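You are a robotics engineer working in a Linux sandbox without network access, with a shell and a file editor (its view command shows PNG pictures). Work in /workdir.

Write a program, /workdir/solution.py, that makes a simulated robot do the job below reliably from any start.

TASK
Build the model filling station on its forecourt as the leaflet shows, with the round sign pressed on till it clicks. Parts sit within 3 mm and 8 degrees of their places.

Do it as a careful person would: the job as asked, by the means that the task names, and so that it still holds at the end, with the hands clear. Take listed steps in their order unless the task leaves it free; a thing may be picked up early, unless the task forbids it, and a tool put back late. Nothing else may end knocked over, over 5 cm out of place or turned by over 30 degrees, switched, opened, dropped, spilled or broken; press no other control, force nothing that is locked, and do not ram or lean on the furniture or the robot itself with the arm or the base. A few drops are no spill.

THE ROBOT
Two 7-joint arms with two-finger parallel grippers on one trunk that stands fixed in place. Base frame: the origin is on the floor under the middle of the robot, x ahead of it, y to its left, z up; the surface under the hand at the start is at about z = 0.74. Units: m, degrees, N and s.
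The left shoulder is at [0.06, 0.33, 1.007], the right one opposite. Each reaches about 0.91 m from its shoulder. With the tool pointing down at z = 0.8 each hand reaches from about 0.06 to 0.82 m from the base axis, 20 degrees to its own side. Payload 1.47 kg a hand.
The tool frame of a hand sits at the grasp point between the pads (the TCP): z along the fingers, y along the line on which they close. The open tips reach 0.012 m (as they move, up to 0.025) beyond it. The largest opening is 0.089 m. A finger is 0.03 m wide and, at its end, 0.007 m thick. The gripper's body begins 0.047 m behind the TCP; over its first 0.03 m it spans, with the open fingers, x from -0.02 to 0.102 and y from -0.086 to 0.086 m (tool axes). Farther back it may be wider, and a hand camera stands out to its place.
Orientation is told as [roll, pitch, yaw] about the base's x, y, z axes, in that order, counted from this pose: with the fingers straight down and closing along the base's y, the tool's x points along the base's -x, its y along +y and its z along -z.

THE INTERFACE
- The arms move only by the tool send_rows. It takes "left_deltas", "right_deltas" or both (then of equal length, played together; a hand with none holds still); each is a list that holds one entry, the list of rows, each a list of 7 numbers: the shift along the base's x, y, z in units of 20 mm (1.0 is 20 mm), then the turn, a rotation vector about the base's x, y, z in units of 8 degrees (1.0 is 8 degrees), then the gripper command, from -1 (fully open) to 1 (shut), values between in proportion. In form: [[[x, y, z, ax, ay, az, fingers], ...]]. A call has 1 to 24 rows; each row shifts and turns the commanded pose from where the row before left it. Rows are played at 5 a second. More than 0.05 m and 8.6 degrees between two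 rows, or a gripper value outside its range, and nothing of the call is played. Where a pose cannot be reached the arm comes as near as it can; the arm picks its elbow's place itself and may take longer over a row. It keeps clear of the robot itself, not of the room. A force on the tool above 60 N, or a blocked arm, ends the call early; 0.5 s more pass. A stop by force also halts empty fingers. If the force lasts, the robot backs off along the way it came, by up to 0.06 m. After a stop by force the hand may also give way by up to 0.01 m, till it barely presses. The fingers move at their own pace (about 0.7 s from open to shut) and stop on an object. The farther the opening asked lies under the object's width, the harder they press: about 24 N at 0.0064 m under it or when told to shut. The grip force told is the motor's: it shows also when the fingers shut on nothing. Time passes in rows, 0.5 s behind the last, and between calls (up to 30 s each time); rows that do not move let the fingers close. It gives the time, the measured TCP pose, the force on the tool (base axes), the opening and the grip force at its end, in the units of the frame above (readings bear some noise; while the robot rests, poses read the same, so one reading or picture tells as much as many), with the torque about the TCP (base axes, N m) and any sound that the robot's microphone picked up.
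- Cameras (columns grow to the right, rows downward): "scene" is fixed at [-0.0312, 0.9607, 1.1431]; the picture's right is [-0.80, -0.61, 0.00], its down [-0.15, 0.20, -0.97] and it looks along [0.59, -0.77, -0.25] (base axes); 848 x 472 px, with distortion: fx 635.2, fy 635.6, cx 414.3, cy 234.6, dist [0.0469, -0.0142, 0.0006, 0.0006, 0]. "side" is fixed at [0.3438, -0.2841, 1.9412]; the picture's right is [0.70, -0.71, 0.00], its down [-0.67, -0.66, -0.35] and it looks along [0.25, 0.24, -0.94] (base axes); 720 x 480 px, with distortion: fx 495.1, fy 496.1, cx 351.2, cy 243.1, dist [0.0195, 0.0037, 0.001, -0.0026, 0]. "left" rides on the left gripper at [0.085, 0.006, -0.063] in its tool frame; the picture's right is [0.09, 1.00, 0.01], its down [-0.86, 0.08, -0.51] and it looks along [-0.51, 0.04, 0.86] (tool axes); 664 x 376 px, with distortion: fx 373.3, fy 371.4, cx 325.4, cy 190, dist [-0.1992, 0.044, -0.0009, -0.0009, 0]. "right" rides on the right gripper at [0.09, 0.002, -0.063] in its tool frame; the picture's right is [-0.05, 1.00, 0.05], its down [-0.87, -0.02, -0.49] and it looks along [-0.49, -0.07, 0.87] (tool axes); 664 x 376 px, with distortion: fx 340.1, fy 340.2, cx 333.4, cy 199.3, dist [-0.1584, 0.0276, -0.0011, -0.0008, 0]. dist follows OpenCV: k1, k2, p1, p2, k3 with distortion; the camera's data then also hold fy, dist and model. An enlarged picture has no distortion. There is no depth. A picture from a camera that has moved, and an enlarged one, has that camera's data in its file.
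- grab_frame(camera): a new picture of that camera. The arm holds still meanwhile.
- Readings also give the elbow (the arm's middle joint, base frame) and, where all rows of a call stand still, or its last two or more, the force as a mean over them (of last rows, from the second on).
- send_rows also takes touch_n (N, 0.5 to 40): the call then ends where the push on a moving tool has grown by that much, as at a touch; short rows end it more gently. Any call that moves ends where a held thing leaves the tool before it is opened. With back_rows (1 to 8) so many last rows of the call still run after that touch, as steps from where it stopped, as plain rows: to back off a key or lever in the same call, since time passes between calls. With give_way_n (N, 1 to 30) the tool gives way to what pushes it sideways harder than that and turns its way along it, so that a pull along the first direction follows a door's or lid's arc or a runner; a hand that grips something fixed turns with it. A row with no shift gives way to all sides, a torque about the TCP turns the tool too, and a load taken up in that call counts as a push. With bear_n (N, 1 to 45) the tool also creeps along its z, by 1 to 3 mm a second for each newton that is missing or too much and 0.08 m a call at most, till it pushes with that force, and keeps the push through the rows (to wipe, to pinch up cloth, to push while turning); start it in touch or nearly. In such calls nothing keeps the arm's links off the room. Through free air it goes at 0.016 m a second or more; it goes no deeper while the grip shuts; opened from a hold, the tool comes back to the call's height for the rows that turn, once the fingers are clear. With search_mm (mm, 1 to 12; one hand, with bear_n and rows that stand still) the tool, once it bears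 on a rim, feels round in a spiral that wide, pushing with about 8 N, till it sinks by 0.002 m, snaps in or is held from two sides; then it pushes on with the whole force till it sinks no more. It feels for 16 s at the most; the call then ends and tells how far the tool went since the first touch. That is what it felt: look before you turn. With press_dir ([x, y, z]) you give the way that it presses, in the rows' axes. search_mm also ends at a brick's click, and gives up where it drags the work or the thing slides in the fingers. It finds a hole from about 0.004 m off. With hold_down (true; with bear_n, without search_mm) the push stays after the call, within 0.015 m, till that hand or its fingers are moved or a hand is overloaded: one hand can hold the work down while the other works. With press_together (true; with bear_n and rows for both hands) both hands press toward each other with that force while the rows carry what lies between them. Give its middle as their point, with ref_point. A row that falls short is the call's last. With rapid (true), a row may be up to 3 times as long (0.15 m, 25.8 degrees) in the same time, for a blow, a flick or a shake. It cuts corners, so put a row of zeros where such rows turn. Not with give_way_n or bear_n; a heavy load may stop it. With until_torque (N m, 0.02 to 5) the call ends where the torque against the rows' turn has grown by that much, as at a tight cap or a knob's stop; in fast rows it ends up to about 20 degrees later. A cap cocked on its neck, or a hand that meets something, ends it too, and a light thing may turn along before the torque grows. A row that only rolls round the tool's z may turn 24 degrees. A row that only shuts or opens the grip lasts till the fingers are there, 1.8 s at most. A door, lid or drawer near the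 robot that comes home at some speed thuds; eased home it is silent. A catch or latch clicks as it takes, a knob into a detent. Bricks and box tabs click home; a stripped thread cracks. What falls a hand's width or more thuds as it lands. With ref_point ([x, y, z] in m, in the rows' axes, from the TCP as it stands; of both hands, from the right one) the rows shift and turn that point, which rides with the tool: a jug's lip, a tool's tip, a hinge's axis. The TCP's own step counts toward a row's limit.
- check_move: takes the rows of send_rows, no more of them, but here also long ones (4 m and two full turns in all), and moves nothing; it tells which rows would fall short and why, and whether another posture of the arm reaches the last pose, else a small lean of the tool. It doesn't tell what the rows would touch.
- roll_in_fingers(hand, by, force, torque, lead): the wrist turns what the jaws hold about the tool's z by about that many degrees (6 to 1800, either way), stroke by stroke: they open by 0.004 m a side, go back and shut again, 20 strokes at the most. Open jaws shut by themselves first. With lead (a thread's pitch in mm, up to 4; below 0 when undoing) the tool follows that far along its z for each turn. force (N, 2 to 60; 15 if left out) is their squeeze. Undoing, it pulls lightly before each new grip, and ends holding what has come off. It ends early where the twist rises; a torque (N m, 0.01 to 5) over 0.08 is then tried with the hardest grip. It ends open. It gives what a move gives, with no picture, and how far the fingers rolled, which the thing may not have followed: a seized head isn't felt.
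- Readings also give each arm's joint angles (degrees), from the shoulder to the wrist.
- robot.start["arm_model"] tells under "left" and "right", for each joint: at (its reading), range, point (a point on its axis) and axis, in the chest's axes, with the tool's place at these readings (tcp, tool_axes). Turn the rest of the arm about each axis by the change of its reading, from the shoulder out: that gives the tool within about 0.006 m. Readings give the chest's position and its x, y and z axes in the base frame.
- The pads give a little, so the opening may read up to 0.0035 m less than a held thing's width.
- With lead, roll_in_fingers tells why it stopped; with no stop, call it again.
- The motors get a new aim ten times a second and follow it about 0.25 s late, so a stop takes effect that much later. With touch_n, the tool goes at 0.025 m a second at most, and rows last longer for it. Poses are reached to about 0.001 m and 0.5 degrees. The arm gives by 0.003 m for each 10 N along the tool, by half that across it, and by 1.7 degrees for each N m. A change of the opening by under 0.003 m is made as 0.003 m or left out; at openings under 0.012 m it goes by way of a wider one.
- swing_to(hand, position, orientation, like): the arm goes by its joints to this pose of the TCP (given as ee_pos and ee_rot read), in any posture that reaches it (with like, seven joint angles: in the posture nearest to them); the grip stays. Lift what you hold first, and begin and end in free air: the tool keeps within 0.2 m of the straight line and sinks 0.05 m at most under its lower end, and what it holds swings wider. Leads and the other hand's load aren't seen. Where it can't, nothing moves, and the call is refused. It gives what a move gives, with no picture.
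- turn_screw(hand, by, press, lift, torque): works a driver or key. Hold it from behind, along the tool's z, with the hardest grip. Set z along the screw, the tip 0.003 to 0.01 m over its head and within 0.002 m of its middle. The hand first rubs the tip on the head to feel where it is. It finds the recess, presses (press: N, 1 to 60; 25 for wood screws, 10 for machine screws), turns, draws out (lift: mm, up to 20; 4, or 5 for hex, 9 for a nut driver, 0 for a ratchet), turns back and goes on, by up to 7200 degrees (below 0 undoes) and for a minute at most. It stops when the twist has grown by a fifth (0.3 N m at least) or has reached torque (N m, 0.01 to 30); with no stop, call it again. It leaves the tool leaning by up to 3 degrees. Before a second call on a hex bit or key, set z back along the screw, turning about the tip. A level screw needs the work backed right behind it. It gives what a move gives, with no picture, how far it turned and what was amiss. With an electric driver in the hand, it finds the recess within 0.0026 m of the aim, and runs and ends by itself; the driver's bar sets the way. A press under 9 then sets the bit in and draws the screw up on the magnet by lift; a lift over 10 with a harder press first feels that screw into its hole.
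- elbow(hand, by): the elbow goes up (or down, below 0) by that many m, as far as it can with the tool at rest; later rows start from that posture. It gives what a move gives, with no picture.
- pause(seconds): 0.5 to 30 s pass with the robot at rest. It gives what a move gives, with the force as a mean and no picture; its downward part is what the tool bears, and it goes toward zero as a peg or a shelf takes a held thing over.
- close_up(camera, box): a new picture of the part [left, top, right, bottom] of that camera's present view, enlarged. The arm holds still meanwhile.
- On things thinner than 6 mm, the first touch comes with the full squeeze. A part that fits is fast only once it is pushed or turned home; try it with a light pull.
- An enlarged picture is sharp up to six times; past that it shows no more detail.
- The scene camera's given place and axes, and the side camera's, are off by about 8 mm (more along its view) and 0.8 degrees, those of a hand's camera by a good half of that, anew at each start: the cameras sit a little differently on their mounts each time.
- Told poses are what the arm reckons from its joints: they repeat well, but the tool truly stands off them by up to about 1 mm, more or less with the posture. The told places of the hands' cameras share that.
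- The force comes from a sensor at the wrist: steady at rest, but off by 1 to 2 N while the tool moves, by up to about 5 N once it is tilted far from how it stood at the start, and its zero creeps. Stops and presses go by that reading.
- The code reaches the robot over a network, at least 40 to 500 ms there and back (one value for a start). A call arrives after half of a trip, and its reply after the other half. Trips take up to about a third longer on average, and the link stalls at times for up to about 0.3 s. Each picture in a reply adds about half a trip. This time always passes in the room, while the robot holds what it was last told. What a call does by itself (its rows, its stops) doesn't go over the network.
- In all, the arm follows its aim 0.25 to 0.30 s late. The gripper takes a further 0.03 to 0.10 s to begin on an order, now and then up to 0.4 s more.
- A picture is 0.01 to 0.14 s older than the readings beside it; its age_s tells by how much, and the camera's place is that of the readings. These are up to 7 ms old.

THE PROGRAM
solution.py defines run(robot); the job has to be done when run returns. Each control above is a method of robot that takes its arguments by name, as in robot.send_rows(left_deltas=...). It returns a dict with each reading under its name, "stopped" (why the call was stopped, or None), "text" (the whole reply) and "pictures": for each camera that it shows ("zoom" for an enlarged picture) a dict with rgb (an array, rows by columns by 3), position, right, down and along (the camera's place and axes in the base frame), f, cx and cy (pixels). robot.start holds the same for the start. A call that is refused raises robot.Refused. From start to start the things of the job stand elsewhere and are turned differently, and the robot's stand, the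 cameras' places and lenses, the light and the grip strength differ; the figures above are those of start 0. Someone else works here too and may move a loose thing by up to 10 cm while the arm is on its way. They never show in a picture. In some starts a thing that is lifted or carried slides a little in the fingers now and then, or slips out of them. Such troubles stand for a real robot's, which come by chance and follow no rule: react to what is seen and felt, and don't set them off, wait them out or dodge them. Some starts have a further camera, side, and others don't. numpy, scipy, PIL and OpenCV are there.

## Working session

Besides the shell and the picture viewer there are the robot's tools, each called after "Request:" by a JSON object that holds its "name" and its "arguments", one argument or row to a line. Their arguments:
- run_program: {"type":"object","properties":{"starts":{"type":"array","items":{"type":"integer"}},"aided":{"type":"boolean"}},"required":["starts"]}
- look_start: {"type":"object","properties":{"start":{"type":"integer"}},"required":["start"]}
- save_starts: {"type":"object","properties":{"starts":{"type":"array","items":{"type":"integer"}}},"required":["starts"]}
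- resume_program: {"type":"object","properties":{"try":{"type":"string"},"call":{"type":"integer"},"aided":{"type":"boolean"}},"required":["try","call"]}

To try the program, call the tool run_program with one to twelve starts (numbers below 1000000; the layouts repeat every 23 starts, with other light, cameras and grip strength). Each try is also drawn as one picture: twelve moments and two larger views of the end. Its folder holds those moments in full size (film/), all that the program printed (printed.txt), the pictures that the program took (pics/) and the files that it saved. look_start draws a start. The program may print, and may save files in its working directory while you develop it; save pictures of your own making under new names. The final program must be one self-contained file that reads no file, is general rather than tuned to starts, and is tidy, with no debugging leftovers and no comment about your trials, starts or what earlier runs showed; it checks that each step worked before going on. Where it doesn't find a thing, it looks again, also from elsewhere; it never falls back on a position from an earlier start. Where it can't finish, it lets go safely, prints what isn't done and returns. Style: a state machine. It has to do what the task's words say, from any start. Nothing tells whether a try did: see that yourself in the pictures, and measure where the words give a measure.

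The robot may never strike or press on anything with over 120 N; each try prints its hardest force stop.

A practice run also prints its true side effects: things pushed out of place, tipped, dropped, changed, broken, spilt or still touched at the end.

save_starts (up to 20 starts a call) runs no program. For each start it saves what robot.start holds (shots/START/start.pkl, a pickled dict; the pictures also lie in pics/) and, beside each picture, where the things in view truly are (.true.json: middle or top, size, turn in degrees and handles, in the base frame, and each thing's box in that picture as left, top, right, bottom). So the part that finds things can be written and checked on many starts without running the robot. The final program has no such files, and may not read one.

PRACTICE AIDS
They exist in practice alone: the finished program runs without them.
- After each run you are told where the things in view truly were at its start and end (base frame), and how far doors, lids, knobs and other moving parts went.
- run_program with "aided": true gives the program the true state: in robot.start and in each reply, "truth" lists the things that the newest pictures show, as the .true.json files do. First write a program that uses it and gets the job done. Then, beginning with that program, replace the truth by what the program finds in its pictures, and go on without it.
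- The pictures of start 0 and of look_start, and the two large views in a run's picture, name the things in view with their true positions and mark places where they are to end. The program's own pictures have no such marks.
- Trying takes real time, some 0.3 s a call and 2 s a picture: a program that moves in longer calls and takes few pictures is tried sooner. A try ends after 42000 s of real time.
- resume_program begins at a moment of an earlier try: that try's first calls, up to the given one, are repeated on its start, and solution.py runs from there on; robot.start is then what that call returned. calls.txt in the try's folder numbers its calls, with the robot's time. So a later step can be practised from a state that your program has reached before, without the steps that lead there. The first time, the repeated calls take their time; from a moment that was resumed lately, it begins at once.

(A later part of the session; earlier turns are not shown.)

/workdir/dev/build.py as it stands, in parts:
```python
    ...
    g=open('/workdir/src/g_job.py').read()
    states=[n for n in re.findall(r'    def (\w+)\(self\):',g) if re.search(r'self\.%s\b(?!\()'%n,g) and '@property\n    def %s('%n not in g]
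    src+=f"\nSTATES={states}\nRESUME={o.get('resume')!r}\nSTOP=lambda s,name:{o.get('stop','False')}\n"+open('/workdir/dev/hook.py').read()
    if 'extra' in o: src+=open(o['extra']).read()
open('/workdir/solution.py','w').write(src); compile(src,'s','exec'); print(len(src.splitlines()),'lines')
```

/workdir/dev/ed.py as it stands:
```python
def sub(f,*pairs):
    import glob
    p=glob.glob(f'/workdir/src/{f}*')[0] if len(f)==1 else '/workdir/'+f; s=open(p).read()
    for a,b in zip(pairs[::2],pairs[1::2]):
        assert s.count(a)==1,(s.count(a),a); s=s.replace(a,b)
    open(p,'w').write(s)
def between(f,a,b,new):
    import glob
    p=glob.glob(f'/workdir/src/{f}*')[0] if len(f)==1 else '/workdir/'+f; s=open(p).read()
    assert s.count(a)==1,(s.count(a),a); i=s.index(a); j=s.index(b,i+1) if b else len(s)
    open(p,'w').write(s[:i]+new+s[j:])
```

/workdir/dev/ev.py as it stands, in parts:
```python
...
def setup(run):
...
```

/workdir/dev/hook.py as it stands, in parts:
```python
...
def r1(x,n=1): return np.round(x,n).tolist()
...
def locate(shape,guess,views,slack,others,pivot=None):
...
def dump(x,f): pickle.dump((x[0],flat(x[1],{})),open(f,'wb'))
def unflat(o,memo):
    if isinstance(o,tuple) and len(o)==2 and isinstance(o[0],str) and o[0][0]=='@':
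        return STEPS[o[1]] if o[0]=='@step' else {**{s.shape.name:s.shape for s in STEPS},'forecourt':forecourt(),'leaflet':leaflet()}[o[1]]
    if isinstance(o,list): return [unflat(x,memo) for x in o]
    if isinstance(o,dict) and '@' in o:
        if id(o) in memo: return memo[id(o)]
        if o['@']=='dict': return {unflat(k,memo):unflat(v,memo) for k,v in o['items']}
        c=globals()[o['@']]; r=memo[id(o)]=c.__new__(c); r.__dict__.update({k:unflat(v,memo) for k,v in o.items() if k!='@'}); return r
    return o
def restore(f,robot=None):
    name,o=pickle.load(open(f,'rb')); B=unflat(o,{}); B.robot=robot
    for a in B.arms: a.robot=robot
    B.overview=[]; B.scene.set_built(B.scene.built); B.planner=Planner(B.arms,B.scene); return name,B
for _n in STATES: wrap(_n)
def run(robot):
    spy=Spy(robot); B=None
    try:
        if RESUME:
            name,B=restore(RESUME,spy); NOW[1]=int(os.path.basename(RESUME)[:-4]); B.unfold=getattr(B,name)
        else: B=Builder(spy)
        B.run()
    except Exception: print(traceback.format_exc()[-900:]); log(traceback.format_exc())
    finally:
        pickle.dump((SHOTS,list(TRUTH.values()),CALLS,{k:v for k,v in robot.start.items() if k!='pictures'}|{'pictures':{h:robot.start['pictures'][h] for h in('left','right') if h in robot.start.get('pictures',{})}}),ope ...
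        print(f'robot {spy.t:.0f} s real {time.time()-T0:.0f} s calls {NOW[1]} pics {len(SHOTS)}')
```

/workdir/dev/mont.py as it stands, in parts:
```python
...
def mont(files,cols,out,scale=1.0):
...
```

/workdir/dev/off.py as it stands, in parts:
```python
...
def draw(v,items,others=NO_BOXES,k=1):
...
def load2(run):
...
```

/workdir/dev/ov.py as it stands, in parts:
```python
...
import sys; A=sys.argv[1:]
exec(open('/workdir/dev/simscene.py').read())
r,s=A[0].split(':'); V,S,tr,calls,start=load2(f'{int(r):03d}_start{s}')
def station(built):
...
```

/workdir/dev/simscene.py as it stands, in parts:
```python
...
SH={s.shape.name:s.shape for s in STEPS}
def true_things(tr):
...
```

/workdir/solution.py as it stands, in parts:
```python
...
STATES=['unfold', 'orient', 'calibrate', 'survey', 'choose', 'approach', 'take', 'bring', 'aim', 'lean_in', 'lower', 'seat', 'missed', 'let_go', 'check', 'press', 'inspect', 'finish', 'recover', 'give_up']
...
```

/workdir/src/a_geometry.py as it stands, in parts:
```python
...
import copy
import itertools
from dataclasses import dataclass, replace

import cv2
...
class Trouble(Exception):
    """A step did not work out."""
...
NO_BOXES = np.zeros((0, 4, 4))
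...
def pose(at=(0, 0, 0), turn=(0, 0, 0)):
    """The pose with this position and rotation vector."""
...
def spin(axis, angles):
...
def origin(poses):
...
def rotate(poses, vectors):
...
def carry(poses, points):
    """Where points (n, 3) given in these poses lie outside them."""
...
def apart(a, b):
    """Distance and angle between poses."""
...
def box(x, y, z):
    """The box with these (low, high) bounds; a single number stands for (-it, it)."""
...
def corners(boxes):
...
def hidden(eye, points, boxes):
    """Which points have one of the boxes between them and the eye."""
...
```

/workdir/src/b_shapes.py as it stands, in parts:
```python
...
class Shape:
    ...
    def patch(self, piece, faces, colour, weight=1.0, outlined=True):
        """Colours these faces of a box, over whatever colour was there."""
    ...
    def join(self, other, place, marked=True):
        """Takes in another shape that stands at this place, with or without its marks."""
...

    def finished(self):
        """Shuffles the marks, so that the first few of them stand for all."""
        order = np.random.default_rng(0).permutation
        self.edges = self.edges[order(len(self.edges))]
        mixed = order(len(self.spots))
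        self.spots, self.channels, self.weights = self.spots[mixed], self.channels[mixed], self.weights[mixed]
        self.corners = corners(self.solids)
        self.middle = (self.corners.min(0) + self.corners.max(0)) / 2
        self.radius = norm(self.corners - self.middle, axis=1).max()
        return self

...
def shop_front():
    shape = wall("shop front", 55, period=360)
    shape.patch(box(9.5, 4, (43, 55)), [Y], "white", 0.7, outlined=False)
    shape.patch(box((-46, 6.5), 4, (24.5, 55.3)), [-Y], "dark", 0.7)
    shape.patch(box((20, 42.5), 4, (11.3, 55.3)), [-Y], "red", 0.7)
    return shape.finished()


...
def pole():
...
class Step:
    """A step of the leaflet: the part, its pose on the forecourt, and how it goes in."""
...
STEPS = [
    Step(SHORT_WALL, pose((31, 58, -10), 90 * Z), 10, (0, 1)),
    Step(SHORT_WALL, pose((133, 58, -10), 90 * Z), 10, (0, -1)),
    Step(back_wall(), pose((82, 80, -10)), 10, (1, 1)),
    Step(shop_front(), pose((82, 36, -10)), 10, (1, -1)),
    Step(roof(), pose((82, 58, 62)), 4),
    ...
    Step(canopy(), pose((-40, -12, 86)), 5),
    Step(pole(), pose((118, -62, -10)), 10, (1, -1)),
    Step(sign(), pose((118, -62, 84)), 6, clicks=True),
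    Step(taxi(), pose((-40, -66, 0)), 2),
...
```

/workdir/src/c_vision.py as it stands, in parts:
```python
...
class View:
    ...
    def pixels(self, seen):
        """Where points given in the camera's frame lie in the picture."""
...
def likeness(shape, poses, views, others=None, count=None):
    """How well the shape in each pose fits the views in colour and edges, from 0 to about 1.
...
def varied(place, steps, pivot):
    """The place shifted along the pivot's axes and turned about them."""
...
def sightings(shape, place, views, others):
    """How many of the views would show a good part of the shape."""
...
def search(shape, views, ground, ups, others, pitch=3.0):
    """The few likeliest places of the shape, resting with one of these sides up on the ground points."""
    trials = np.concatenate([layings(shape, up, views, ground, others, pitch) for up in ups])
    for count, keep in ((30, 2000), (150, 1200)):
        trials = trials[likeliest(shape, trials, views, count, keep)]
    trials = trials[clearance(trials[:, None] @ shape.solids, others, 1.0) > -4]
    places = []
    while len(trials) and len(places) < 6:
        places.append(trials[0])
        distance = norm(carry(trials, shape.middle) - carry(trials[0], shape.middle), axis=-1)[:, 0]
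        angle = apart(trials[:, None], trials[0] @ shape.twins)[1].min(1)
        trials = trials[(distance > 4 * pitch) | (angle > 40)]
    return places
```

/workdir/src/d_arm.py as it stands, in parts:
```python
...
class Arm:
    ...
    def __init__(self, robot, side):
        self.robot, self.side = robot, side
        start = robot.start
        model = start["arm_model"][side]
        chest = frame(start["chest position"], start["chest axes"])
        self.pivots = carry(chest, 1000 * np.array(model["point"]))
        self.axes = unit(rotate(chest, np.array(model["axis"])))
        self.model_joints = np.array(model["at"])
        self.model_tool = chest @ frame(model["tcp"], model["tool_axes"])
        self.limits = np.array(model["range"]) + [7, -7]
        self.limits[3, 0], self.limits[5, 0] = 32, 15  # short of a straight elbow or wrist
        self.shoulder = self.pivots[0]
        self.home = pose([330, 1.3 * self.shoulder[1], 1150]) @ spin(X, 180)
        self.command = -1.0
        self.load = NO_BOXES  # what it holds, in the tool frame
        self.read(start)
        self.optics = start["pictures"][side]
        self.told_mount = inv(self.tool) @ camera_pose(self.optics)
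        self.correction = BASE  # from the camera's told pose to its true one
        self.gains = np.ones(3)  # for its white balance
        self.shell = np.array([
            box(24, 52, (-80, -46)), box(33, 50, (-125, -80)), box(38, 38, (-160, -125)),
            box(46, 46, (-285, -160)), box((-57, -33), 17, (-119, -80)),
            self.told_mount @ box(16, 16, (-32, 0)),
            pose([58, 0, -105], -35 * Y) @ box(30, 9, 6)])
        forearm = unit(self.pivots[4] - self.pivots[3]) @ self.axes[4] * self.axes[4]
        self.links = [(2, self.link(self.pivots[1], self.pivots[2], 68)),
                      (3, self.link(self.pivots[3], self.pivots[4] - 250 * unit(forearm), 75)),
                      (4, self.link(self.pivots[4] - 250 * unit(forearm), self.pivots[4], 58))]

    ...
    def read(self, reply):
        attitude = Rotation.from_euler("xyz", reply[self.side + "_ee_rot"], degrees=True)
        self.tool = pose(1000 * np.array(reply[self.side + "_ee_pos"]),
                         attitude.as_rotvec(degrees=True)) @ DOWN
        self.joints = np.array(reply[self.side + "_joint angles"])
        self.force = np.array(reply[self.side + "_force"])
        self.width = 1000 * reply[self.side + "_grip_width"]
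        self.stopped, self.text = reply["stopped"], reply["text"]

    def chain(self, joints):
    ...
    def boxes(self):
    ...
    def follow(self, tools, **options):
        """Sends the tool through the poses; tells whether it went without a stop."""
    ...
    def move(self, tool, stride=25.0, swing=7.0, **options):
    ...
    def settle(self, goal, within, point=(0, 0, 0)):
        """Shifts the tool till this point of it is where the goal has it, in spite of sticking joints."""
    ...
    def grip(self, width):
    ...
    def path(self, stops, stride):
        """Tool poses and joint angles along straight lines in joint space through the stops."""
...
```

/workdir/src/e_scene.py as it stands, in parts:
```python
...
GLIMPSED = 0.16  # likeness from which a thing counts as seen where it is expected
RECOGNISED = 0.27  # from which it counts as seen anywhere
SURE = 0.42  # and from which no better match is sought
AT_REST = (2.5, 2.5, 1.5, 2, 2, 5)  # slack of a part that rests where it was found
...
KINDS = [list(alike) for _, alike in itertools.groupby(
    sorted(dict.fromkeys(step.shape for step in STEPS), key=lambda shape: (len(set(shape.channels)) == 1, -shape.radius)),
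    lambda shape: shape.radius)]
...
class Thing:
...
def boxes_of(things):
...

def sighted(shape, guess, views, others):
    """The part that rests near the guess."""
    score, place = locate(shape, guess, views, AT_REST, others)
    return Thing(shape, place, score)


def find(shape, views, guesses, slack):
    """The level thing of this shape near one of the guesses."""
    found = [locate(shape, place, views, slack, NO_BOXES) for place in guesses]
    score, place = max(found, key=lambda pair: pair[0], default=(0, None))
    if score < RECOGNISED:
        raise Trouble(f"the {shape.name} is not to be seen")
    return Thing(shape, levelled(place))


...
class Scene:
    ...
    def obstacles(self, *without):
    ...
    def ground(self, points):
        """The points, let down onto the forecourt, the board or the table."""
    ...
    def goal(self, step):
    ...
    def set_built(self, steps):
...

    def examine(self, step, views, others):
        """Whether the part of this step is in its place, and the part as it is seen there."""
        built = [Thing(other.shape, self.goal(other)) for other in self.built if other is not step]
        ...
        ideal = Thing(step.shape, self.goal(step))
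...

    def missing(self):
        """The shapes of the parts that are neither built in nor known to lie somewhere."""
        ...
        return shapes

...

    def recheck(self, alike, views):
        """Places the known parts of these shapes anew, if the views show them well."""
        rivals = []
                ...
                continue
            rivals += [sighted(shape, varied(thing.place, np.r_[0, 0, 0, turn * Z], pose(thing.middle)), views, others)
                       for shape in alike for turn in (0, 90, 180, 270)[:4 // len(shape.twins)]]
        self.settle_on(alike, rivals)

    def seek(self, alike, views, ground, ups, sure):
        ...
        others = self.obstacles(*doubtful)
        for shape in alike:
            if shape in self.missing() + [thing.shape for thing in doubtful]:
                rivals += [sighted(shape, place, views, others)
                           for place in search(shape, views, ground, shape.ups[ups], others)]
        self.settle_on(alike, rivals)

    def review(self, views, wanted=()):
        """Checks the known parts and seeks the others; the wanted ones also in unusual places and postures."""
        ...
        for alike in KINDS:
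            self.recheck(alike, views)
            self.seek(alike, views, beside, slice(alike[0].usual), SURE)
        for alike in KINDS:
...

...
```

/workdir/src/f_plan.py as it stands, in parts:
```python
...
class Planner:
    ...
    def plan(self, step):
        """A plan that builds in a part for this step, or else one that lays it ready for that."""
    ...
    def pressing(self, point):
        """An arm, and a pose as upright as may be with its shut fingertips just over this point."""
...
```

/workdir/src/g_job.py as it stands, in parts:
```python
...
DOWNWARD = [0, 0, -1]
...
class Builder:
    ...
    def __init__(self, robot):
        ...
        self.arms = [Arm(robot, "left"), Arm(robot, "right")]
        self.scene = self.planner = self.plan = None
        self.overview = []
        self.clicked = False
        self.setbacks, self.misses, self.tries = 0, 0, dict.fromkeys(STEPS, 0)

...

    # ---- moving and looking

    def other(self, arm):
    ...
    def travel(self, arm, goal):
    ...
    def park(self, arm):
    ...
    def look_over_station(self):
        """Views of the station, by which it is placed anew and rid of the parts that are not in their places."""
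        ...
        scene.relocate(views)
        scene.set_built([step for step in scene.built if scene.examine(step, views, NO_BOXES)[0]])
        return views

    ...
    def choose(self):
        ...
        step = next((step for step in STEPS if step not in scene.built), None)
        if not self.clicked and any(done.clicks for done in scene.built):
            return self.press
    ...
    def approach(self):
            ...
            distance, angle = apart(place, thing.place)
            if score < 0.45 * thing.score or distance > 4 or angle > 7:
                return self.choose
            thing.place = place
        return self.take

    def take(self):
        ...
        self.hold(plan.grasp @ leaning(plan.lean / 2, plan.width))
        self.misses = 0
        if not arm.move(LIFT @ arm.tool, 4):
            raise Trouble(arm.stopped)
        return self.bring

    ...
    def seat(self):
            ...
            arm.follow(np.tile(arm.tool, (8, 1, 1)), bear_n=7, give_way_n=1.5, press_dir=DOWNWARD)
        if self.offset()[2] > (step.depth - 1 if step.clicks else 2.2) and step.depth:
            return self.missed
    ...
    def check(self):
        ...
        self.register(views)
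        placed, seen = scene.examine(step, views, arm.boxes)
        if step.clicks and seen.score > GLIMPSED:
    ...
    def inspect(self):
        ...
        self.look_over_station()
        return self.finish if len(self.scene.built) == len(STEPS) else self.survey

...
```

View /workdir/tmp/m.png

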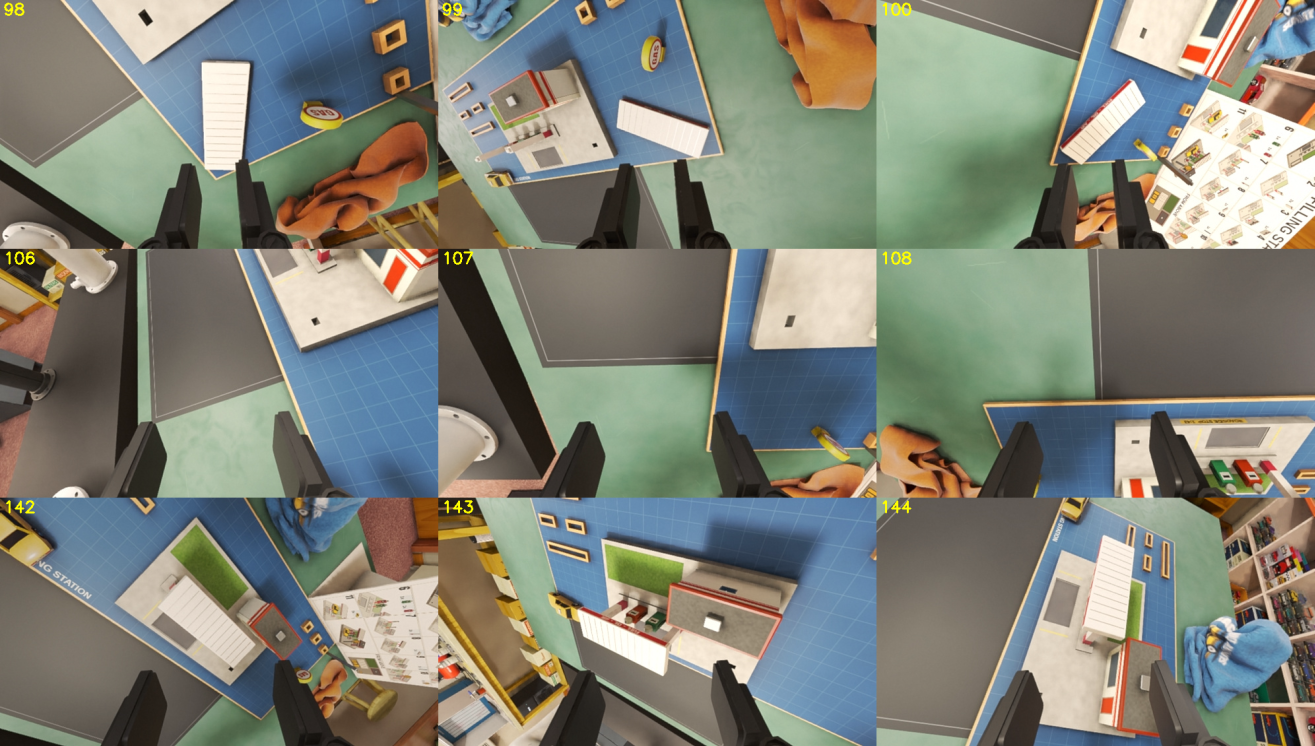

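```bash
cd /workdir && python3 - <<'E'
import sys; sys.path.insert(0,'dev')
from ed import *
sub('b',"Step(pole(), pose((118, -62, -10)), 10, (1, -1))","Step(pole(), pose((118, -62, -12)), 12, (1, -1))",
"pose((118, -62, 84)), 6","pose((118, -62, 82)), 6")
between('e','def sighted(','def find(','''def sighted(shape, guess, views, others):
    """The part that rests near the guess; a strip that goes on beyond its ends does not count as one."""
    score, place = locate(shape, guess, views, AT_REST, others)
    extent = np.ptp(shape.corners, axis=0)
    beyond = place @ pose(np.outer([1, -1], extent * (extent == extent.max())))
    return Thing(shape, place, score - np.clip(likeness(shape, beyond, views) - 0.1, 0, None).max())


''')
between('e','    def examine(','    def missing(','''    def built_boxes(self, without):
        return boxes_of(Thing(step.shape, self.goal(step)) for step in self.built if step is not without)

    def examine(self, step, views, others):
        """Whether the views allow that the part of this step is in its place, and the part as they show it there."""
        others = np.concatenate([others, self.station.boxes[:2], self.built_boxes(step), boxes_of(self.loose)])
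        ideal = Thing(step.shape, self.goal(step))
        seated = locate(step.shape, ideal.place, views, (0.7, 0.7, 0.7, 0.7, 0.7, 1), others)[0]
        score, place = locate(step.shape, ideal.place, views, (3, 3, 4, 3, 3, 4), others)
        seen = Thing(step.shape, place, score)
        off = rotate(inv(ideal.place), seen.middle - ideal.middle)
        if any(step.lead) and not all(step.lead):
            off[0] /= 3  # along its groove, the next walls push it into place
        astray = (norm(off) > 2.5 or apart(place, ideal.place)[1] > 6) and score > RECOGNISED
        absent = max(seated, score) < GLIMPSED and sightings(step.shape, ideal.place, views, others)
        return not (astray or absent), seen

    def audit(self, views):
        """Strikes off the uppermost built parts that are not in their places, and counts in lost ones that are."""
        for step in STEPS[::-1]:
            middle = Thing(step.shape, self.goal(step)).middle
            covered = hidden(middle + 500 * Z, middle[None], self.built_boxes(step))[0]
            if step in self.built and not covered:
                placed, seen = self.examine(step, views, NO_BOXES)
                if not placed:
                    self.set_built([other for other in self.built if other is not step])
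                    self.loose += [seen] * (seen.score > RECOGNISED)
            elif step not in self.built and step.shape in self.missing():
                placed, seen = self.examine(step, views, NO_BOXES)
                if placed and seen.score > RECOGNISED:
                    self.set_built(self.built + [step])

''')
sub('e','''    def recheck(self, alike, views):
        """Places the known parts of these shapes anew, if the views show them well."""''','''    def recheck(self, alike, views, wanted=()):
        """Places the known parts of these shapes anew, if the views show them well or they are wanted."""''',
'''            rivals += [sighted(shape, varied(thing.place, np.r_[0, 0, 0, turn * Z], pose(thing.middle)), views, others)
                       for shape in alike for turn in (0, 90, 180, 270)[:4 // len(shape.twins)]]
''','''            seen = [sighted(shape, varied(thing.place, np.r_[0, 0, 0, turn * Z], pose(thing.middle)), views, others)
                    for shape in alike for turn in (0, 90, 180, 270)[:4 // len(shape.twins)]]
            faint = GLIMPSED < max(one.score for one in seen) < min(thing.score, SURE)
            rivals += [thing] if faint and thing.shape not in wanted else seen
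''',"            self.recheck(alike, views)\n","            self.recheck(alike, views, wanted)\n")
E
cat > tmp/ex.py <<'E'
import sys
exec(open('/workdir/dev/simscene.py').read())
h=open('/workdir/dev/hook.py').read(); exec(h[h.index('def unflat'):h.index('for _n in STATES')])
for run in ('029_start0','029_start10','029_start13'):
    V,S,tr,calls,start=load2(run)
    print(run)
    for c in calls:
        if c[0] in('check','survey') and c[1]!='forecourt':
            vs=[]
            for n,t in c[4]: V[n].told=t; vs.append(V[n])
            sh=SH[c[1]]; g=c[3]
            if c[1] in('pole','sign'): g=pose(-2*Z)@g
            if c[0]=='survey' and c[1] not in('roof','canopy','sign'): continue
            out=[]
            for sl in ((.7,.7,.7,.7,.7,1),(3,3,4,3,3,4)):
                s,P=locate(sh,g,vs,sl,c[6]); out.append(f"{s:.2f} {np.round(carry(inv(g)@P,sh.middle)[0]-sh.middle,1)} {apart(P,g)[1]:.1f}")
            print(c[0],c[1],sightings(sh,g,vs,c[6]),*out,sep=' | ')
E
python3 tmp/ex.py
```

```text
029_start0
check | short wall | 2 | 0.72 [-0.2  0.1  0.1] 0.3 | 0.73 [-0.2  0.2  0.1] 0.6
check | short wall | 2 | 0.84 [-0.3  0.2  0. ] 0.1 | 0.83 [-0.3  0.3  0. ] 0.1
check | long wall | 2 | 0.73 [-0.3  0.1  0.2] 0.2 | 0.73 [-0.3  0.1  0.2] 0.2
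check | shop front | 2 | 0.69 [ 0.3 -0.4  0.1] 0.1 | 0.69 [ 0.3 -0.4  0.1] 0.1
check | roof | 2 | 0.76 [ 1.4  0.3 -0.4] 0.3 | 0.76 [ 1.6  0.4 -0.3] 1.0
check | red pump | 2 | 0.86 [-0.1  0.2 -0.3] 0.2 | 0.85 [-0.3  0.2 -0.5] 0.8
check | green pump | 2 | 0.47 [ 0.   0.3 -0.2] 0.1 | 0.48 [-0.1  0.3 -0.2] 0.4
check | column | 2 | 0.54 [-0.2  0.   0.8] 0.1 | 0.52 [-0.2  0.1  1. ] 0.2
check | column | 2 | 0.39 [ 0.2  0.4 -0.1] 0.3 | 0.40 [ 0.1  0.4 -0.2] 0.3
check | canopy | 2 | 0.90 [-0.2  0.5 -0.8] 0.2 | 0.90 [-0.2  0.5 -0.8] 0.2
check | pole | 2 | 0.67 [ 0.2  1.2 -0.1] 0.3 | 0.67 [ 0.2  1.2 -0.1] 0.6
check | sign | 2 | 0.76 [-0.2  0.3  0.9] 0.6 | 0.75 [-0.2  0.4  1. ] 1.0
survey | roof | 3 | 0.69 [0.9 0.9 0.4] 0.4 | 0.69 [1.  1.  0.4] 0.5
survey | canopy | 4 | 0.79 [ 0.2  0.2 -0.1] 0.1 | 0.79 [ 0.2  0.2 -0.2] 0.4
survey | sign | 3 | 0.60 [-0.1  0.1  0.3] 0.6 | 0.61 [0.  0.2 0.3] 0.8
survey | roof | 3 | 0.75 [0.8 0.7 0.3] 0.4 | 0.75 [1.  0.8 0.2] 0.5
survey | canopy | 4 | 0.73 [ 0.1  0.2 -0.4] 0.2 | 0.73 [ 0.1  0.2 -0.5] 0.4
survey | sign | 3 | 0.58 [-0.   0.2  0.2] 0.8 | 0.59 [-0.   0.2  0.1] 1.0
survey | roof | 4 | 0.82 [1.1 0.8 0.2] 0.3 | 0.82 [1.1 0.8 0.2] 0.4
survey | canopy | 4 | 0.73 [ 0.1  0.4 -0.5] 0.2 | 0.73 [ 0.1  0.4 -0.5] 0.2
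survey | sign | 3 | 0.66 [0.2 0.3 0.1] 0.8 | 0.66 [0.2 0.4 0.1] 1.1
029_start10
check | short wall | 2 | 0.71 [ 1.2 -0.   0. ] 0.1 | 0.71 [1.2 0.  0. ] 0.1
check | short wall | 2 | 0.86 [-0.5 -0.1  0.1] 0.4 | 0.86 [-0.5 -0.   0.1] 0.5
check | long wall | 2 | 0.81 [0.2 0.  0.1] 0.2 | 0.81 [0.3 0.1 0.2] 0.3
check | shop front | 2 | 0.92 [0.3 0.5 0.2] 0.4 | 0.92 [0.3 0.7 0.2] 0.7
check | roof | 2 | 0.90 [-0.6  0.5  0.5] 0.4 | 0.90 [-0.6  0.5  0.5] 0.6
check | red pump | 2 | 0.88 [ 0.1  0.3 -0.1] 0.3 | 0.85 [1.6 0.1 1.8] 1.4
check | green pump | 1 | 0.57 [-0.  0.  0.] 0.2 | 0.55 [ 0.2 -0.   0. ] 0.7
check | column | 2 | 0.53 [0.5 0.1 0. ] 0.6 | 0.53 [0.7 0.  0.2] 1.0
check | column | 2 | 0.56 [-0.2  0.1  0.6] 0.7 | 0.55 [-0.3  0.1  0.7] 0.9
check | canopy | 2 | 0.75 [ 0.1  0.2 -0.6] 0.9 | 0.75 [ 0.1  0.2 -0.6] 1.0
survey | roof | 4 | 0.75 [-0.4  0.9  0.2] 0.3 | 0.75 [-0.4  1.   0.2] 0.4
survey | canopy | 4 | 0.86 [-0.  -0.7 -0.5] 0.4 | 0.85 [-0.  -0.7 -0.5] 0.7
survey | roof | 4 | 0.86 [-0.2  0.8  0.2] 0.3 | 0.86 [-0.2  0.8  0.2] 0.4
survey | canopy | 4 | 0.83 [ 0.3 -0.3 -0.9] 0.9 | 0.83 [ 0.2 -0.3 -1. ] 1.4
survey | roof | 4 | 0.87 [-0.7  0.7  0. ] 0.4 | 0.87 [-0.7  0.8 -0. ] 0.6
survey | canopy | 4 | 0.78 [ 0.1 -0.3 -0.3] 0.2 | 0.79 [ 0.1 -0.3 -0.7] 0.9
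029_start13
check | short wall | 2 | 0.77 [ 0.4  0.6 -0. ] 0.3 | 0.77 [ 0.4  0.6 -0. ] 0.5
check | short wall | 2 | 0.82 [-0.2 -0.   0. ] 0.2 | 0.82 [-0.2 -0.   0. ] 0.2
check | long wall | 2 | 0.85 [0.1 0.4 0. ] 0.4 | 0.84 [ 0.1  1.1 -0. ] 1.5
check | shop front | 2 | 0.72 [ 0.3 -0.2 -0. ] 0.2 | 0.72 [ 0.4 -0.2 -0. ] 0.2
check | roof | 2 | 0.89 [-0.6 -0.1  0. ] 0.6 | 0.89 [-0.7 -0.1  0. ] 0.7
check | red pump | 2 | 0.78 [-0.3 -0.1 -0.1] 0.4 | 0.78 [-0.4 -0.2 -0.1] 0.8
check | green pump | 2 | 0.47 [ 0.2  0.  -0.1] 0.3 | 0.47 [ 0.2  0.  -0.1] 0.4
```

```bash
cd /workdir && python3 - <<'E'
import sys; sys.path.insert(0,'dev')
from ed import *
between('e',"        seated = locate(step.shape, ideal.place","    def audit",'''        seated, adrift = (Thing(step.shape, *locate(step.shape, ideal.place, views, slack, others)[::-1])
                          for slack in ((0.7, 0.7, 0.7, 0.7, 0.7, 1), (3, 3, 4, 3, 3, 4)))
        seen = adrift if adrift.score > seated.score + 0.1 else seated
        off = rotate(inv(ideal.place), seen.middle - ideal.middle)
        if any(step.lead) and not all(step.lead):
            off[0] /= 3  # along its groove, the next walls push it into place
        astray = (norm(off) > 2.7 or apart(seen.place, ideal.place)[1] > 6) and seen.score > RECOGNISED
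        absent = seen.score < GLIMPSED and sightings(step.shape, ideal.place, views, others)
        return not (astray or absent), seen

''')
sub('g',"        scene.set_built([step for step in scene.built if scene.examine(step, views, NO_BOXES)[0]])\n","        scene.audit(views)\n",
"        self.scene = self.planner = self.plan = None\n","        self.scene = self.planner = self.plan = None\n        self.doubted = np.full(3, np.inf)  # where a part last seemed to have been moved from\n",
'''            if score < 0.45 * thing.score or distance > 4 or angle > 7:
                return self.choose
            thing.place = place
''','''            if score > 0.45 * thing.score and distance < 4 and angle < 7:
                thing.place = place
            elif norm(thing.middle - self.doubted) > 3:
                self.doubted = thing.middle
                return self.choose
''',
"(step.depth - 1 if step.clicks else 2.2)","(step.depth - 2 if step.clicks else 2.2)")
between('g',"        placed, seen = scene.examine(step, views, arm.boxes)","    def finish",'''        placed, _ = scene.examine(step, views, arm.boxes)
        scene.set_built(scene.built + [step])
        self.clicked &= not step.clicks
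        return self.choose if placed else self.inspect

    def press(self):
        """Presses on the top of the sign with shut fingers, ever harder, till it clicks."""
        step = next(step for step in STEPS if step.clicks)
        top = carry(self.scene.goal(step), step.shape.corners[:, 2].max() * Z)[0]
        arm, tool = self.planner.pressing(top)
        self.park(self.other(arm))
        arm.grip(0)
        self.travel(arm, tool)
        arm.settle(tool, 0.6)
        arm.move(pose(-18 * Z) @ arm.tool, 1.5, touch_n=3)
        if origin(tool)[2] - origin(arm.tool)[2] > 16:
            raise Trouble("the sign is not on its pole")

        def bear(force):
            back = (origin(tool) - origin(arm.tool)) * [1, 1, 0]  # the arm bends aside under the load
            arm.follow(pose(np.linspace(0, back, 9)[1:]) @ arm.tool, bear_n=force, press_dir=DOWNWARD)

        for force in (6, 10, 14, 18, 23, 28, 34, 40, 45):
            bear(force)
            self.clicked = arm.heard_click
            if self.clicked:
                break
        for force in np.linspace(force, 1, force // 8 + 2)[1:]:
            bear(float(force))
        arm.move(pose(25 * Z) @ arm.tool, 4)
        if not self.clicked:
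            raise Trouble("the sign does not click")
        return self.choose

    def inspect(self):
        """Looks whether the parts that were built in are still in their places."""
        self.look_over_station()
        return self.finish if len(self.scene.built) == len(STEPS) and self.clicked else self.choose

''')
sub('d','''        self.stopped, self.text = reply["stopped"], reply["text"]
''','''        self.stopped = reply["stopped"]
        self.heard_click = bool(re.search(r"heard:.*(click|snap)", reply["text"]))
''')
sub('a',"import itertools\n","import itertools\nimport re\n")
E
grep -rn "heard" runs/0[12]*/log.txt | cut -c1-220 | head -20
```

```text
runs/029_start0/log.txt:869:   #532 t1177.0 send_rows r 8 {'bear_n': 12} off [575.2, -126.6, 922.4] F [-0.5, -0.3, 12.2] w 0.0  ['heard: snap']
```

```bash
cd /workdir && python3 - <<'E'
import sys; sys.path.insert(0,'dev')
from ed import *
sub('d','self.heard_click = bool(','self.heard_click |= bool(',"        self.command = -1.0\n","        self.command, self.heard_click = -1.0, False\n")
sub('g',"        self.clicked = False\n","","self.setbacks, self.misses, self.tries = 0, 0, dict","self.setbacks, self.misses, self.presses, self.tries = 0, 0, 0, dict",
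"    # ---- moving and looking\n",'''    @property
    def clicked(self):
        return any(arm.heard_click for arm in self.arms)

    # ---- moving and looking
''',"        self.clicked &= not step.clicks\n","","            self.clicked = arm.heard_click\n","",
"if not self.clicked and any(done.clicks for done in scene.built):","if any(done.clicks for done in scene.built) and not self.clicked and self.presses < 2:",
" == len(STEPS) and self.clicked else"," == len(STEPS) else",
"        arm, tool = self.planner.pressing(top)\n","        arm, tool = self.planner.pressing(top)\n",
"        for force in (6, 10,","        self.presses += 1\n        for force in (6, 10,",
"        self.misses = 0\n","""        self.misses = 0
        if plan.step.clicks:
            self.presses, self.arms[0].heard_click, self.arms[1].heard_click = 0, False, False
""")
E
python3 dev/build.py "stop=s.setbacks>3"; cat dev/ev.py; ls runs | grep 02[34]; nproc; free -g
```

```text
2027 lines
"""ev.py runs... : offline survey evaluation"""
exec(open('/workdir/dev/simscene.py').read())
def setup(run):
    V,S,tr,calls,start=load2(run)
    F=trueF(tr); sc=Scene.__new__(Scene); sc.station=Thing(forecourt(),F); sc.built=[]; sc.loose=[]
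    L=open(glob.glob('/workdir/runs/'+run)[0]+'/log.txt').read(); import re
    m=re.findall(r"cal \[.*'\] (\[.*?\]) (\[.*?\])",L)[-1]; sc.station.place=pose(eval(m[0]),eval(m[1]))
    sc.set_around([V[i] for i in range(4)]); sc.leaflet.place=sc.station.place@pose((365,191,-24))
    return sc,[V[i] for i,s in enumerate(S) if s['tag']=='survey'],tr,start
if __name__=='__main__':
  for run in sys.argv[1:]:
    sc,vs,tr,start=setup(run); t=time.time(); sc.review(vs); t1=time.time(); sc.map_clutter(vs,[])
    out=[]
    for th in sc.loose:
        e=err(th.shape,th.place,tr); s=th.score
        out.append(f"{th.shape.name[:7]} {s:.2f}"+('' if e.startswith('ok') else ' '+e))
    print(run,f'{t1-t:.0f}s','|'.join(out),'MISSING' if sc.missing() else '',[s.name for s in sc.missing()] or '',len(sc.clutter))
023_start1
023_start10
023_start18
023_start19
023_start2
023_start21
023_start3
023_start7
024_start0
024_start10
024_start13
024_start5
2
               total        used        free      shared  buff/cache   available
Mem:               3           0           3           0           0           3
Swap:              0           0           0
```

```bash
cd /workdir && (python3 dev/ev.py 023_start1 023_start10 023_start18 023_start19 023_start2 024_start5 > tmp/e1.txt 2>&1 &  python3 dev/ev.py 023_start21 023_start3 023_start7 024_start0 024_start10 024_start13 > tmp/e2.txt 2>&1; wait); cat tmp/e1.txt tmp/e2.txt
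```

```text
023_start1 61s canopy 0.67|long wa 0.71|shop fr 0.59 BAD[ 0.2  1.  -0.2] -179 t0|roof 0.52|taxi 0.62|column 0.53|column 0.38|short w 0.75|short w 0.65|red pum 0.82|green p 0.48|sign 0.69|pole 0.56   206
023_start10 45s canopy 0.81|shop fr 0.79|long wa 0.76|roof 0.93|taxi 0.57|column 0.55|column 0.54|short w 0.76|short w 0.64|red pum 0.74|green p 0.62|sign 0.53|pole 0.44   208
023_start18 62s canopy 0.71|shop fr 0.56|long wa 0.56|roof 0.75|taxi 0.68|column 0.45|column 0.42|short w 0.70|short w 0.65|red pum 0.70|green p 0.55|sign 0.67|pole 0.49   128
023_start19 55s canopy 0.62|shop fr 0.65|long wa 0.59|roof 0.81|taxi 0.70|column 0.56|column 0.37 BAD[-0.1 -0.1 -0.3] -7 t0|short w 0.64|short w 0.58|red pum 0.68 BAD[0.8 0.8 0.5] -5 t0|green p 0.46|sign 0.52|pole 0.40   149
023_start2 46s canopy 0.74|long wa 0.82|shop fr 0.61|roof 0.98|taxi 0.44|column 0.56|column 0.55|short w 0.72|short w 0.61|red pum 0.47|green p 0.36|sign 0.66|pole 0.46   175
024_start5 51s canopy 0.72|shop fr 0.75|long wa 0.67|roof 0.73|taxi 0.69|column 0.66|column 0.64|short w 0.67|short w 0.60 BAD[-10.3  79.3   0.7] 0 t0|red pum 0.85|green p 0.68|sign 0.81|pole 0.42   189
023_start21 50s canopy 0.85|long wa 0.70|shop fr 0.70|roof 0.92|taxi 0.80|column 0.52|column 0.44|short w 0.61|short w 0.51|red pum 0.76|green p 0.52|sign 0.82|pole 0.28 BAD[ 27.9 -86.4  -7.8] 71 t0   136
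023_start3 50s canopy 0.87|long wa 0.75|shop fr 0.70|roof 0.84|taxi 0.51|column 0.45|column 0.45|short w 0.73|short w 0.66|red pum 0.73|green p 0.58|sign 0.68|pole 0.54   188
Traceback (most recent call last):
  File "/workdir/dev/ev.py", line 12, in <module>
    sc,vs,tr,start=setup(run); t=time.time(); sc.review(vs); t1=time.time(); sc.map_clutter(vs,[])
                   ~~~~~^^^^^
  File "/workdir/dev/ev.py", line 7, in setup
    m=re.findall(r"cal \[.*'\] (\[.*?\]) (\[.*?\])",L)[-1]; sc.station.place=pose(eval(m[0]),eval(m[1]))
      ~~~~~~~~~~~~~~~~~~~~~~~~~~~~~~~~~~~~~~~~~~~~~~~~^^^^
IndexError: list index out of range
```

```bash
cd /workdir && cat > tmp/e3.py <<'E'
__name__='x'
exec(open('/workdir/dev/ev.py').read())
ims=[]
for run,name in (('023_start21','pole'),('023_start1','shop front')):
    sc,vs,tr,start=setup(run); sc.loose=true_things(tr)
    th=[t for t in sc.loose if t.shape.name==name][0]; sh=th.shape; o=sc.obstacles(th)
    for g in (th.place,th.place@spin(Z,180)):
        s,P=locate(sh,g,vs,AT_REST,o); print(name,s,sighted(sh,g,vs,o).score,[round(float(likeness(sh,P[None],[v],o)[0]),2) for v in vs])
    for v in vs:
        u=v.pixels(carry(inv(v.camera),th.middle))[0].astype(int)
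        if (u>0).all() and (u<v.size).all():
            im=cv2.copyMakeBorder(draw(v,[(sh,th.place)],o) if 0 else v.rgb[...,::-1],90,90,90,90,0); ims.append(im[u[1]:u[1]+180,u[0]:u[0]+180].copy())
print(mont(ims,6,'/workdir/tmp/m.png',1.2))
E
python3 tmp/e3.py
```

```text
pole 0.3797429690446482 0.3803102361205091 [0.0, 0.0, 0.0, 0.0, 0.12, 0.0, 0.11, 0.39, 0.29, 0.17, 0.0, 0.0]
pole 0.38112254290666314 0.44291570426864113 [0.0, 0.0, 0.0, 0.0, 0.11, 0.0, 0.11, 0.39, 0.29, 0.17, 0.0, 0.0]
shop front 0.7351700369803736 0.7350517347875841 [0.75, 0.45, 0.51, 0.0, 0.0, 0.64, 0.0, 0.0, 0.0, 0.0, 0.0, 0.0]
shop front 0.6092624135220744 0.6096026750498883 [0.51, 0.45, 0.52, 0.0, 0.0, 0.5, 0.0, 0.0, 0.0, 0.0, 0.0, 0.0]
(432, 1296, 3)
```

View /workdir/tmp/m.png

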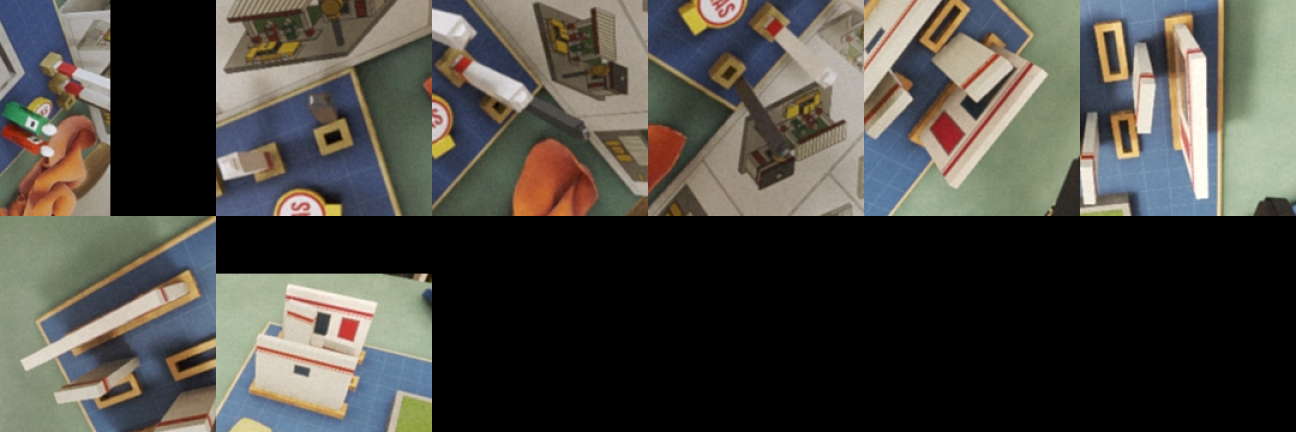

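```bash
cd /workdir && python3 - <<'E'
import sys; sys.path.insert(0,'dev')
from ed import *
sub('b','''    shape.patch(box(9.5, 4, (43, 55)), [Y], "white", 0.7, outlined=False)
    shape.patch(box((-46, 6.5), 4, (24.5, 55.3)), [-Y], "dark", 0.7)
    shape.patch(box((20, 42.5), 4, (11.3, 55.3)), [-Y], "red", 0.7)
''','''    for piece, colour in ((box((-46, 6.5), 4, (24.5, 55.3)), "dark"), (box((20, 42.5), 4, (11.3, 55.3)), "red")):
        shape.patch(piece, [-Y], colour, 0.7)
        shape.patch(pose(-2 * origin(piece) * X) @ piece, [Y], "white", 0.7, outlined=False)
    shape.patch(box(9.5, 4, (43, 55)), [Y], "white", 1.0, outlined=False)
''')
sub('e','''        for shape in alike:
            if shape in self.missing() + [thing.shape for thing in doubtful]:
                rivals += [sighted(shape, place, views, others)
                           for place in search(shape, views, ground, shape.ups[ups], others)]
''','''        for shape, level in itertools.product(alike, np.unique(ground[:, 2])):
            if shape in self.missing() + [thing.shape for thing in doubtful]:
                rivals += [sighted(shape, place, views, others)
                           for place in search(shape, views, ground[ground[:, 2] == level], shape.ups[ups], others)]
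''')
sub('c',"len(places) < 6","len(places) < 5")
sub('dev/ev.py',"sc.review(vs); t1","sc.review(vs); [sc.recheck(a,vs) for a in KINDS]; t1","    out=[]\n","""    out=[]
    for th in sc.loose:
        if th.shape.name in('taxi','shop front','long wall'):
            o=sc.obstacles(th); alt=[(th.shape,180)]*(th.shape.name!='long wall')+{'taxi':[],'shop front':[(SH['long wall'],0)],'long wall':[(SH['shop front'],0),(SH['shop front'],180)]}[th.shape.name]
            out.append(th.shape.name[0].upper()+' '.join(f"{max(sighted(s,th.place@pose((x,0,0),a*Z),vs,o).score for x in((0,-6,-11) if s.name=='taxi' else(0,)))-th.score:.2f}" for s,a in alt))
""")
E
(python3 dev/ev.py 023_start1 023_start10 023_start18 023_start19 023_start2  > tmp/e1.txt 2>&1 &  python3 dev/ev.py 023_start21 023_start3  024_start0 024_start5 024_start13 > tmp/e2.txt 2>&1; wait); cat tmp/e1.txt tmp/e2.txt
```

```text
023_start1 90s S-0.22 -0.11|L-0.14 -0.32|T-0.09|canopy 0.67|shop fr 0.74|long wa 0.72|roof 0.52|taxi 0.62|column 0.54|column 0.38|short w 0.75|short w 0.66|red pum 0.82|green p 0.51|sign 0.69|pole 0.55   207
023_start10 78s S-0.46 -0.21|L-0.19 -0.33|T-0.10|canopy 0.81|shop fr 0.81|long wa 0.78|roof 0.93|taxi 0.58|column 0.54|column 0.54|short w 0.75|short w 0.64|red pum 0.78|green p 0.62|sign 0.51|pole 0.44   208
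023_start18 93s S-0.36 -0.22|L-0.22 0.01|T-0.11|canopy 0.71|shop fr 0.62|long wa 0.57|roof 0.74|taxi 0.68|column 0.45|column 0.42|short w 0.71|short w 0.65|red pum 0.73|green p 0.55|sign 0.69|pole 0.49   128
023_start19 86s S-0.31 -0.17|L-0.25 -0.11|T-0.11|canopy 0.62|shop fr 0.67|long wa 0.59|roof 0.81|taxi 0.70|column 0.55|column 0.46|short w 0.64|short w 0.59|red pum 0.68 BAD[0.8 0.8 0.5] -5 t0|green p 0.46|sign 0.52|pole 0.40   149
023_start2 79s L-0.22 -0.42|S-0.31 -0.14|T-0.10|canopy 0.74|long wa 0.82|shop fr 0.65|roof 0.97|taxi 0.43|column 0.56|column 0.55|short w 0.72|short w 0.61|red pum 0.47|green p 0.35|sign 0.66|pole 0.47   175
023_start21 78s S-0.40 -0.18|L-0.11 -0.27|T-0.27|canopy 0.85|shop fr 0.79|long wa 0.69|roof 0.95|taxi 0.83|column 0.54|column 0.44|short w 0.64|short w 0.54|red pum 0.76|green p 0.56|sign 0.81|pole 0.38   131
023_start3 85s L-0.25 -0.35|S-0.32 -0.19|T-0.09|canopy 0.86|long wa 0.75|shop fr 0.75|roof 0.84|taxi 0.51|column 0.55|column 0.53|short w 0.73|short w 0.66|red pum 0.76|green p 0.58|sign 0.68|pole 0.55   188
024_start0 83s S-0.26 -0.17|L-0.26 -0.33|T-0.03|canopy 0.75|shop fr 0.79|long wa 0.78|roof 0.75|taxi 0.46|column 0.60|column 0.47|short w 0.78|short w 0.63 BAD[-20.   73.7  -0. ] 1 t0|red pum 0.70|green p 0.66|sign 0.57|pole 0.56   181
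024_start5 81s S-0.39 -0.22|L-0.15 -0.36|T-0.11|canopy 0.72|shop fr 0.76|long wa 0.72|roof 0.73|taxi 0.71|column 0.68|column 0.64|short w 0.67|short w 0.61 BAD[-10.3  79.3   0.7] 0 t0|red pum 0.86|green p 0.68|sign 0.81|pole 0.42   189
024_start13 89s S-0.29 -0.15|L-0.18 -0.31|T-0.18|canopy 0.81|shop fr 0.76|long wa 0.70|roof 0.95|taxi 0.85|column 0.57|column 0.44|short w 0.62|short w 0.62 BAD[ 37.8 -85.3   0. ] -12 t0|red pum 0.77|green p 0.57|sign 0.68|pole 0.39   172
```

```bash
cd /workdir && python3 - <<'E'
import sys; sys.path.insert(0,'dev')
from ed import *
sub('dev/hook.py',"    B.overview=[];","""    for k,v in dict(presses=0,doubted=np.full(3,np.inf)).items(): vars(B).setdefault(k,v)
    vars(B).pop('clicked',0)
    for a in B.arms: vars(a).setdefault('heard_click',False)
    B.overview=[];""",
"        print(f'robot {spy.t","""        if B and B.scene:
            F=B.scene.station.place; print('goals',*[f"{st.shape.name[:7]} {','.join('%.0f'%x for x in Thing(st.shape,F@st.goal).middle)};" for st in [STEPS[i] for i in (3,2,0,1,4,5,6,7,8,9,10,12,11)]],'F',r1(origin(F)))
        print(f'robot {spy.t""")
E
python3 dev/build.py "stop=s.setbacks>1" resume=/workdir/runs/029_start0/st/490.pkl
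```

```text
2033 lines
```

Request:
{"name": "resume_program", "arguments": {
  "try": "029_start0",
  "call": 490,
  "aided": true
}}

```text
start 0: the program ran to its end; ended at 1432 s after 157 calls; force stops 0; side effects: none; picture: runs/030_start0/film.png
truly, at the start (base frame, m): shop front middle [0.762, 0.267, 0.786], turned 94.0 degrees; long shop wall middle [0.657, 0.26, 0.786], turned -86.0 degrees; short shop wall middle [0.706, 0.304, 0.786], turned -176.0 degrees; short shop wall middle [0.726, 0.23, 0.786], turned -177.0 degrees; shop roof middle [0.545, 0.312, 0.757], turned 87.0 degrees; red fuel pump middle [0.668, -0.205, 0.777], turned 118.0 degrees; green fuel pump middle [0.674, -0.259, 0.777], turned -28.0 degrees; canopy column middle [0.786, -0.204, 0.798], turned 90.0 degrees; canopy column middle [0.781, -0.237, 0.798], turned 16.0 degrees; station canopy middle [0.605, -0.296, 0.754], turned 138.0 degrees; sign pole middle [0.81, -0.296, 0.798], turned 96.0 degrees; model taxi middle [0.406, 0.304, 0.756], turned -155.0 degrees; round sign middle [0.622, -0.224, 0.754], turned -103.0 degrees; plaster forecourt middle [0.626, -0.005, 0.758], turned -86.0 degrees; blue project board middle [0.656, -0.003, 0.75], turned -86.0 degrees
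truly, at the end (base frame, m): shop front middle [0.667, -0.085, 0.792], turned -86.0 degrees; long shop wall middle [0.712, -0.082, 0.792], turned -86.0 degrees; short shop wall middle [0.687, -0.032, 0.792], turned 94.0 degrees; short shop wall middle [0.694, -0.135, 0.792], turned -86.0 degrees; shop roof middle [0.69, -0.084, 0.835], turned 94.0 degrees; red fuel pump middle [0.61, 0.053, 0.789], turned -86.0 degrees; green fuel pump middle [0.612, 0.013, 0.789], turned -86.0 degrees; canopy column middle [0.615, -0.027, 0.804], turned 4.0 degrees; canopy column middle [0.606, 0.093, 0.804], turned 4.0 degrees; station canopy middle [0.611, 0.033, 0.856], turned -86.0 degrees; sign pole middle [0.573, -0.128, 0.802], turned 94.0 degrees; model taxi middle [0.559, 0.029, 0.778], turned -86.0 degrees; round sign middle [0.573, -0.128, 0.872], turned 95.0 degrees
The filling station is built.
goals shop fr 667,-85,791; long wa 711,-82,791; short w 686,-32,791; short w 693,-134,791; roof 689,-83,834; red pum 609,53,789; green p 612,13,789; column 607,93,803; column 615,-27,803; canopy 611,33,855; pole 572,-128,801; taxi 557,29,780; sign 572,-128,871; F [625.7, -5.7, 763.2]
robot 1432 s real 1427 s calls 647 pics 32
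```

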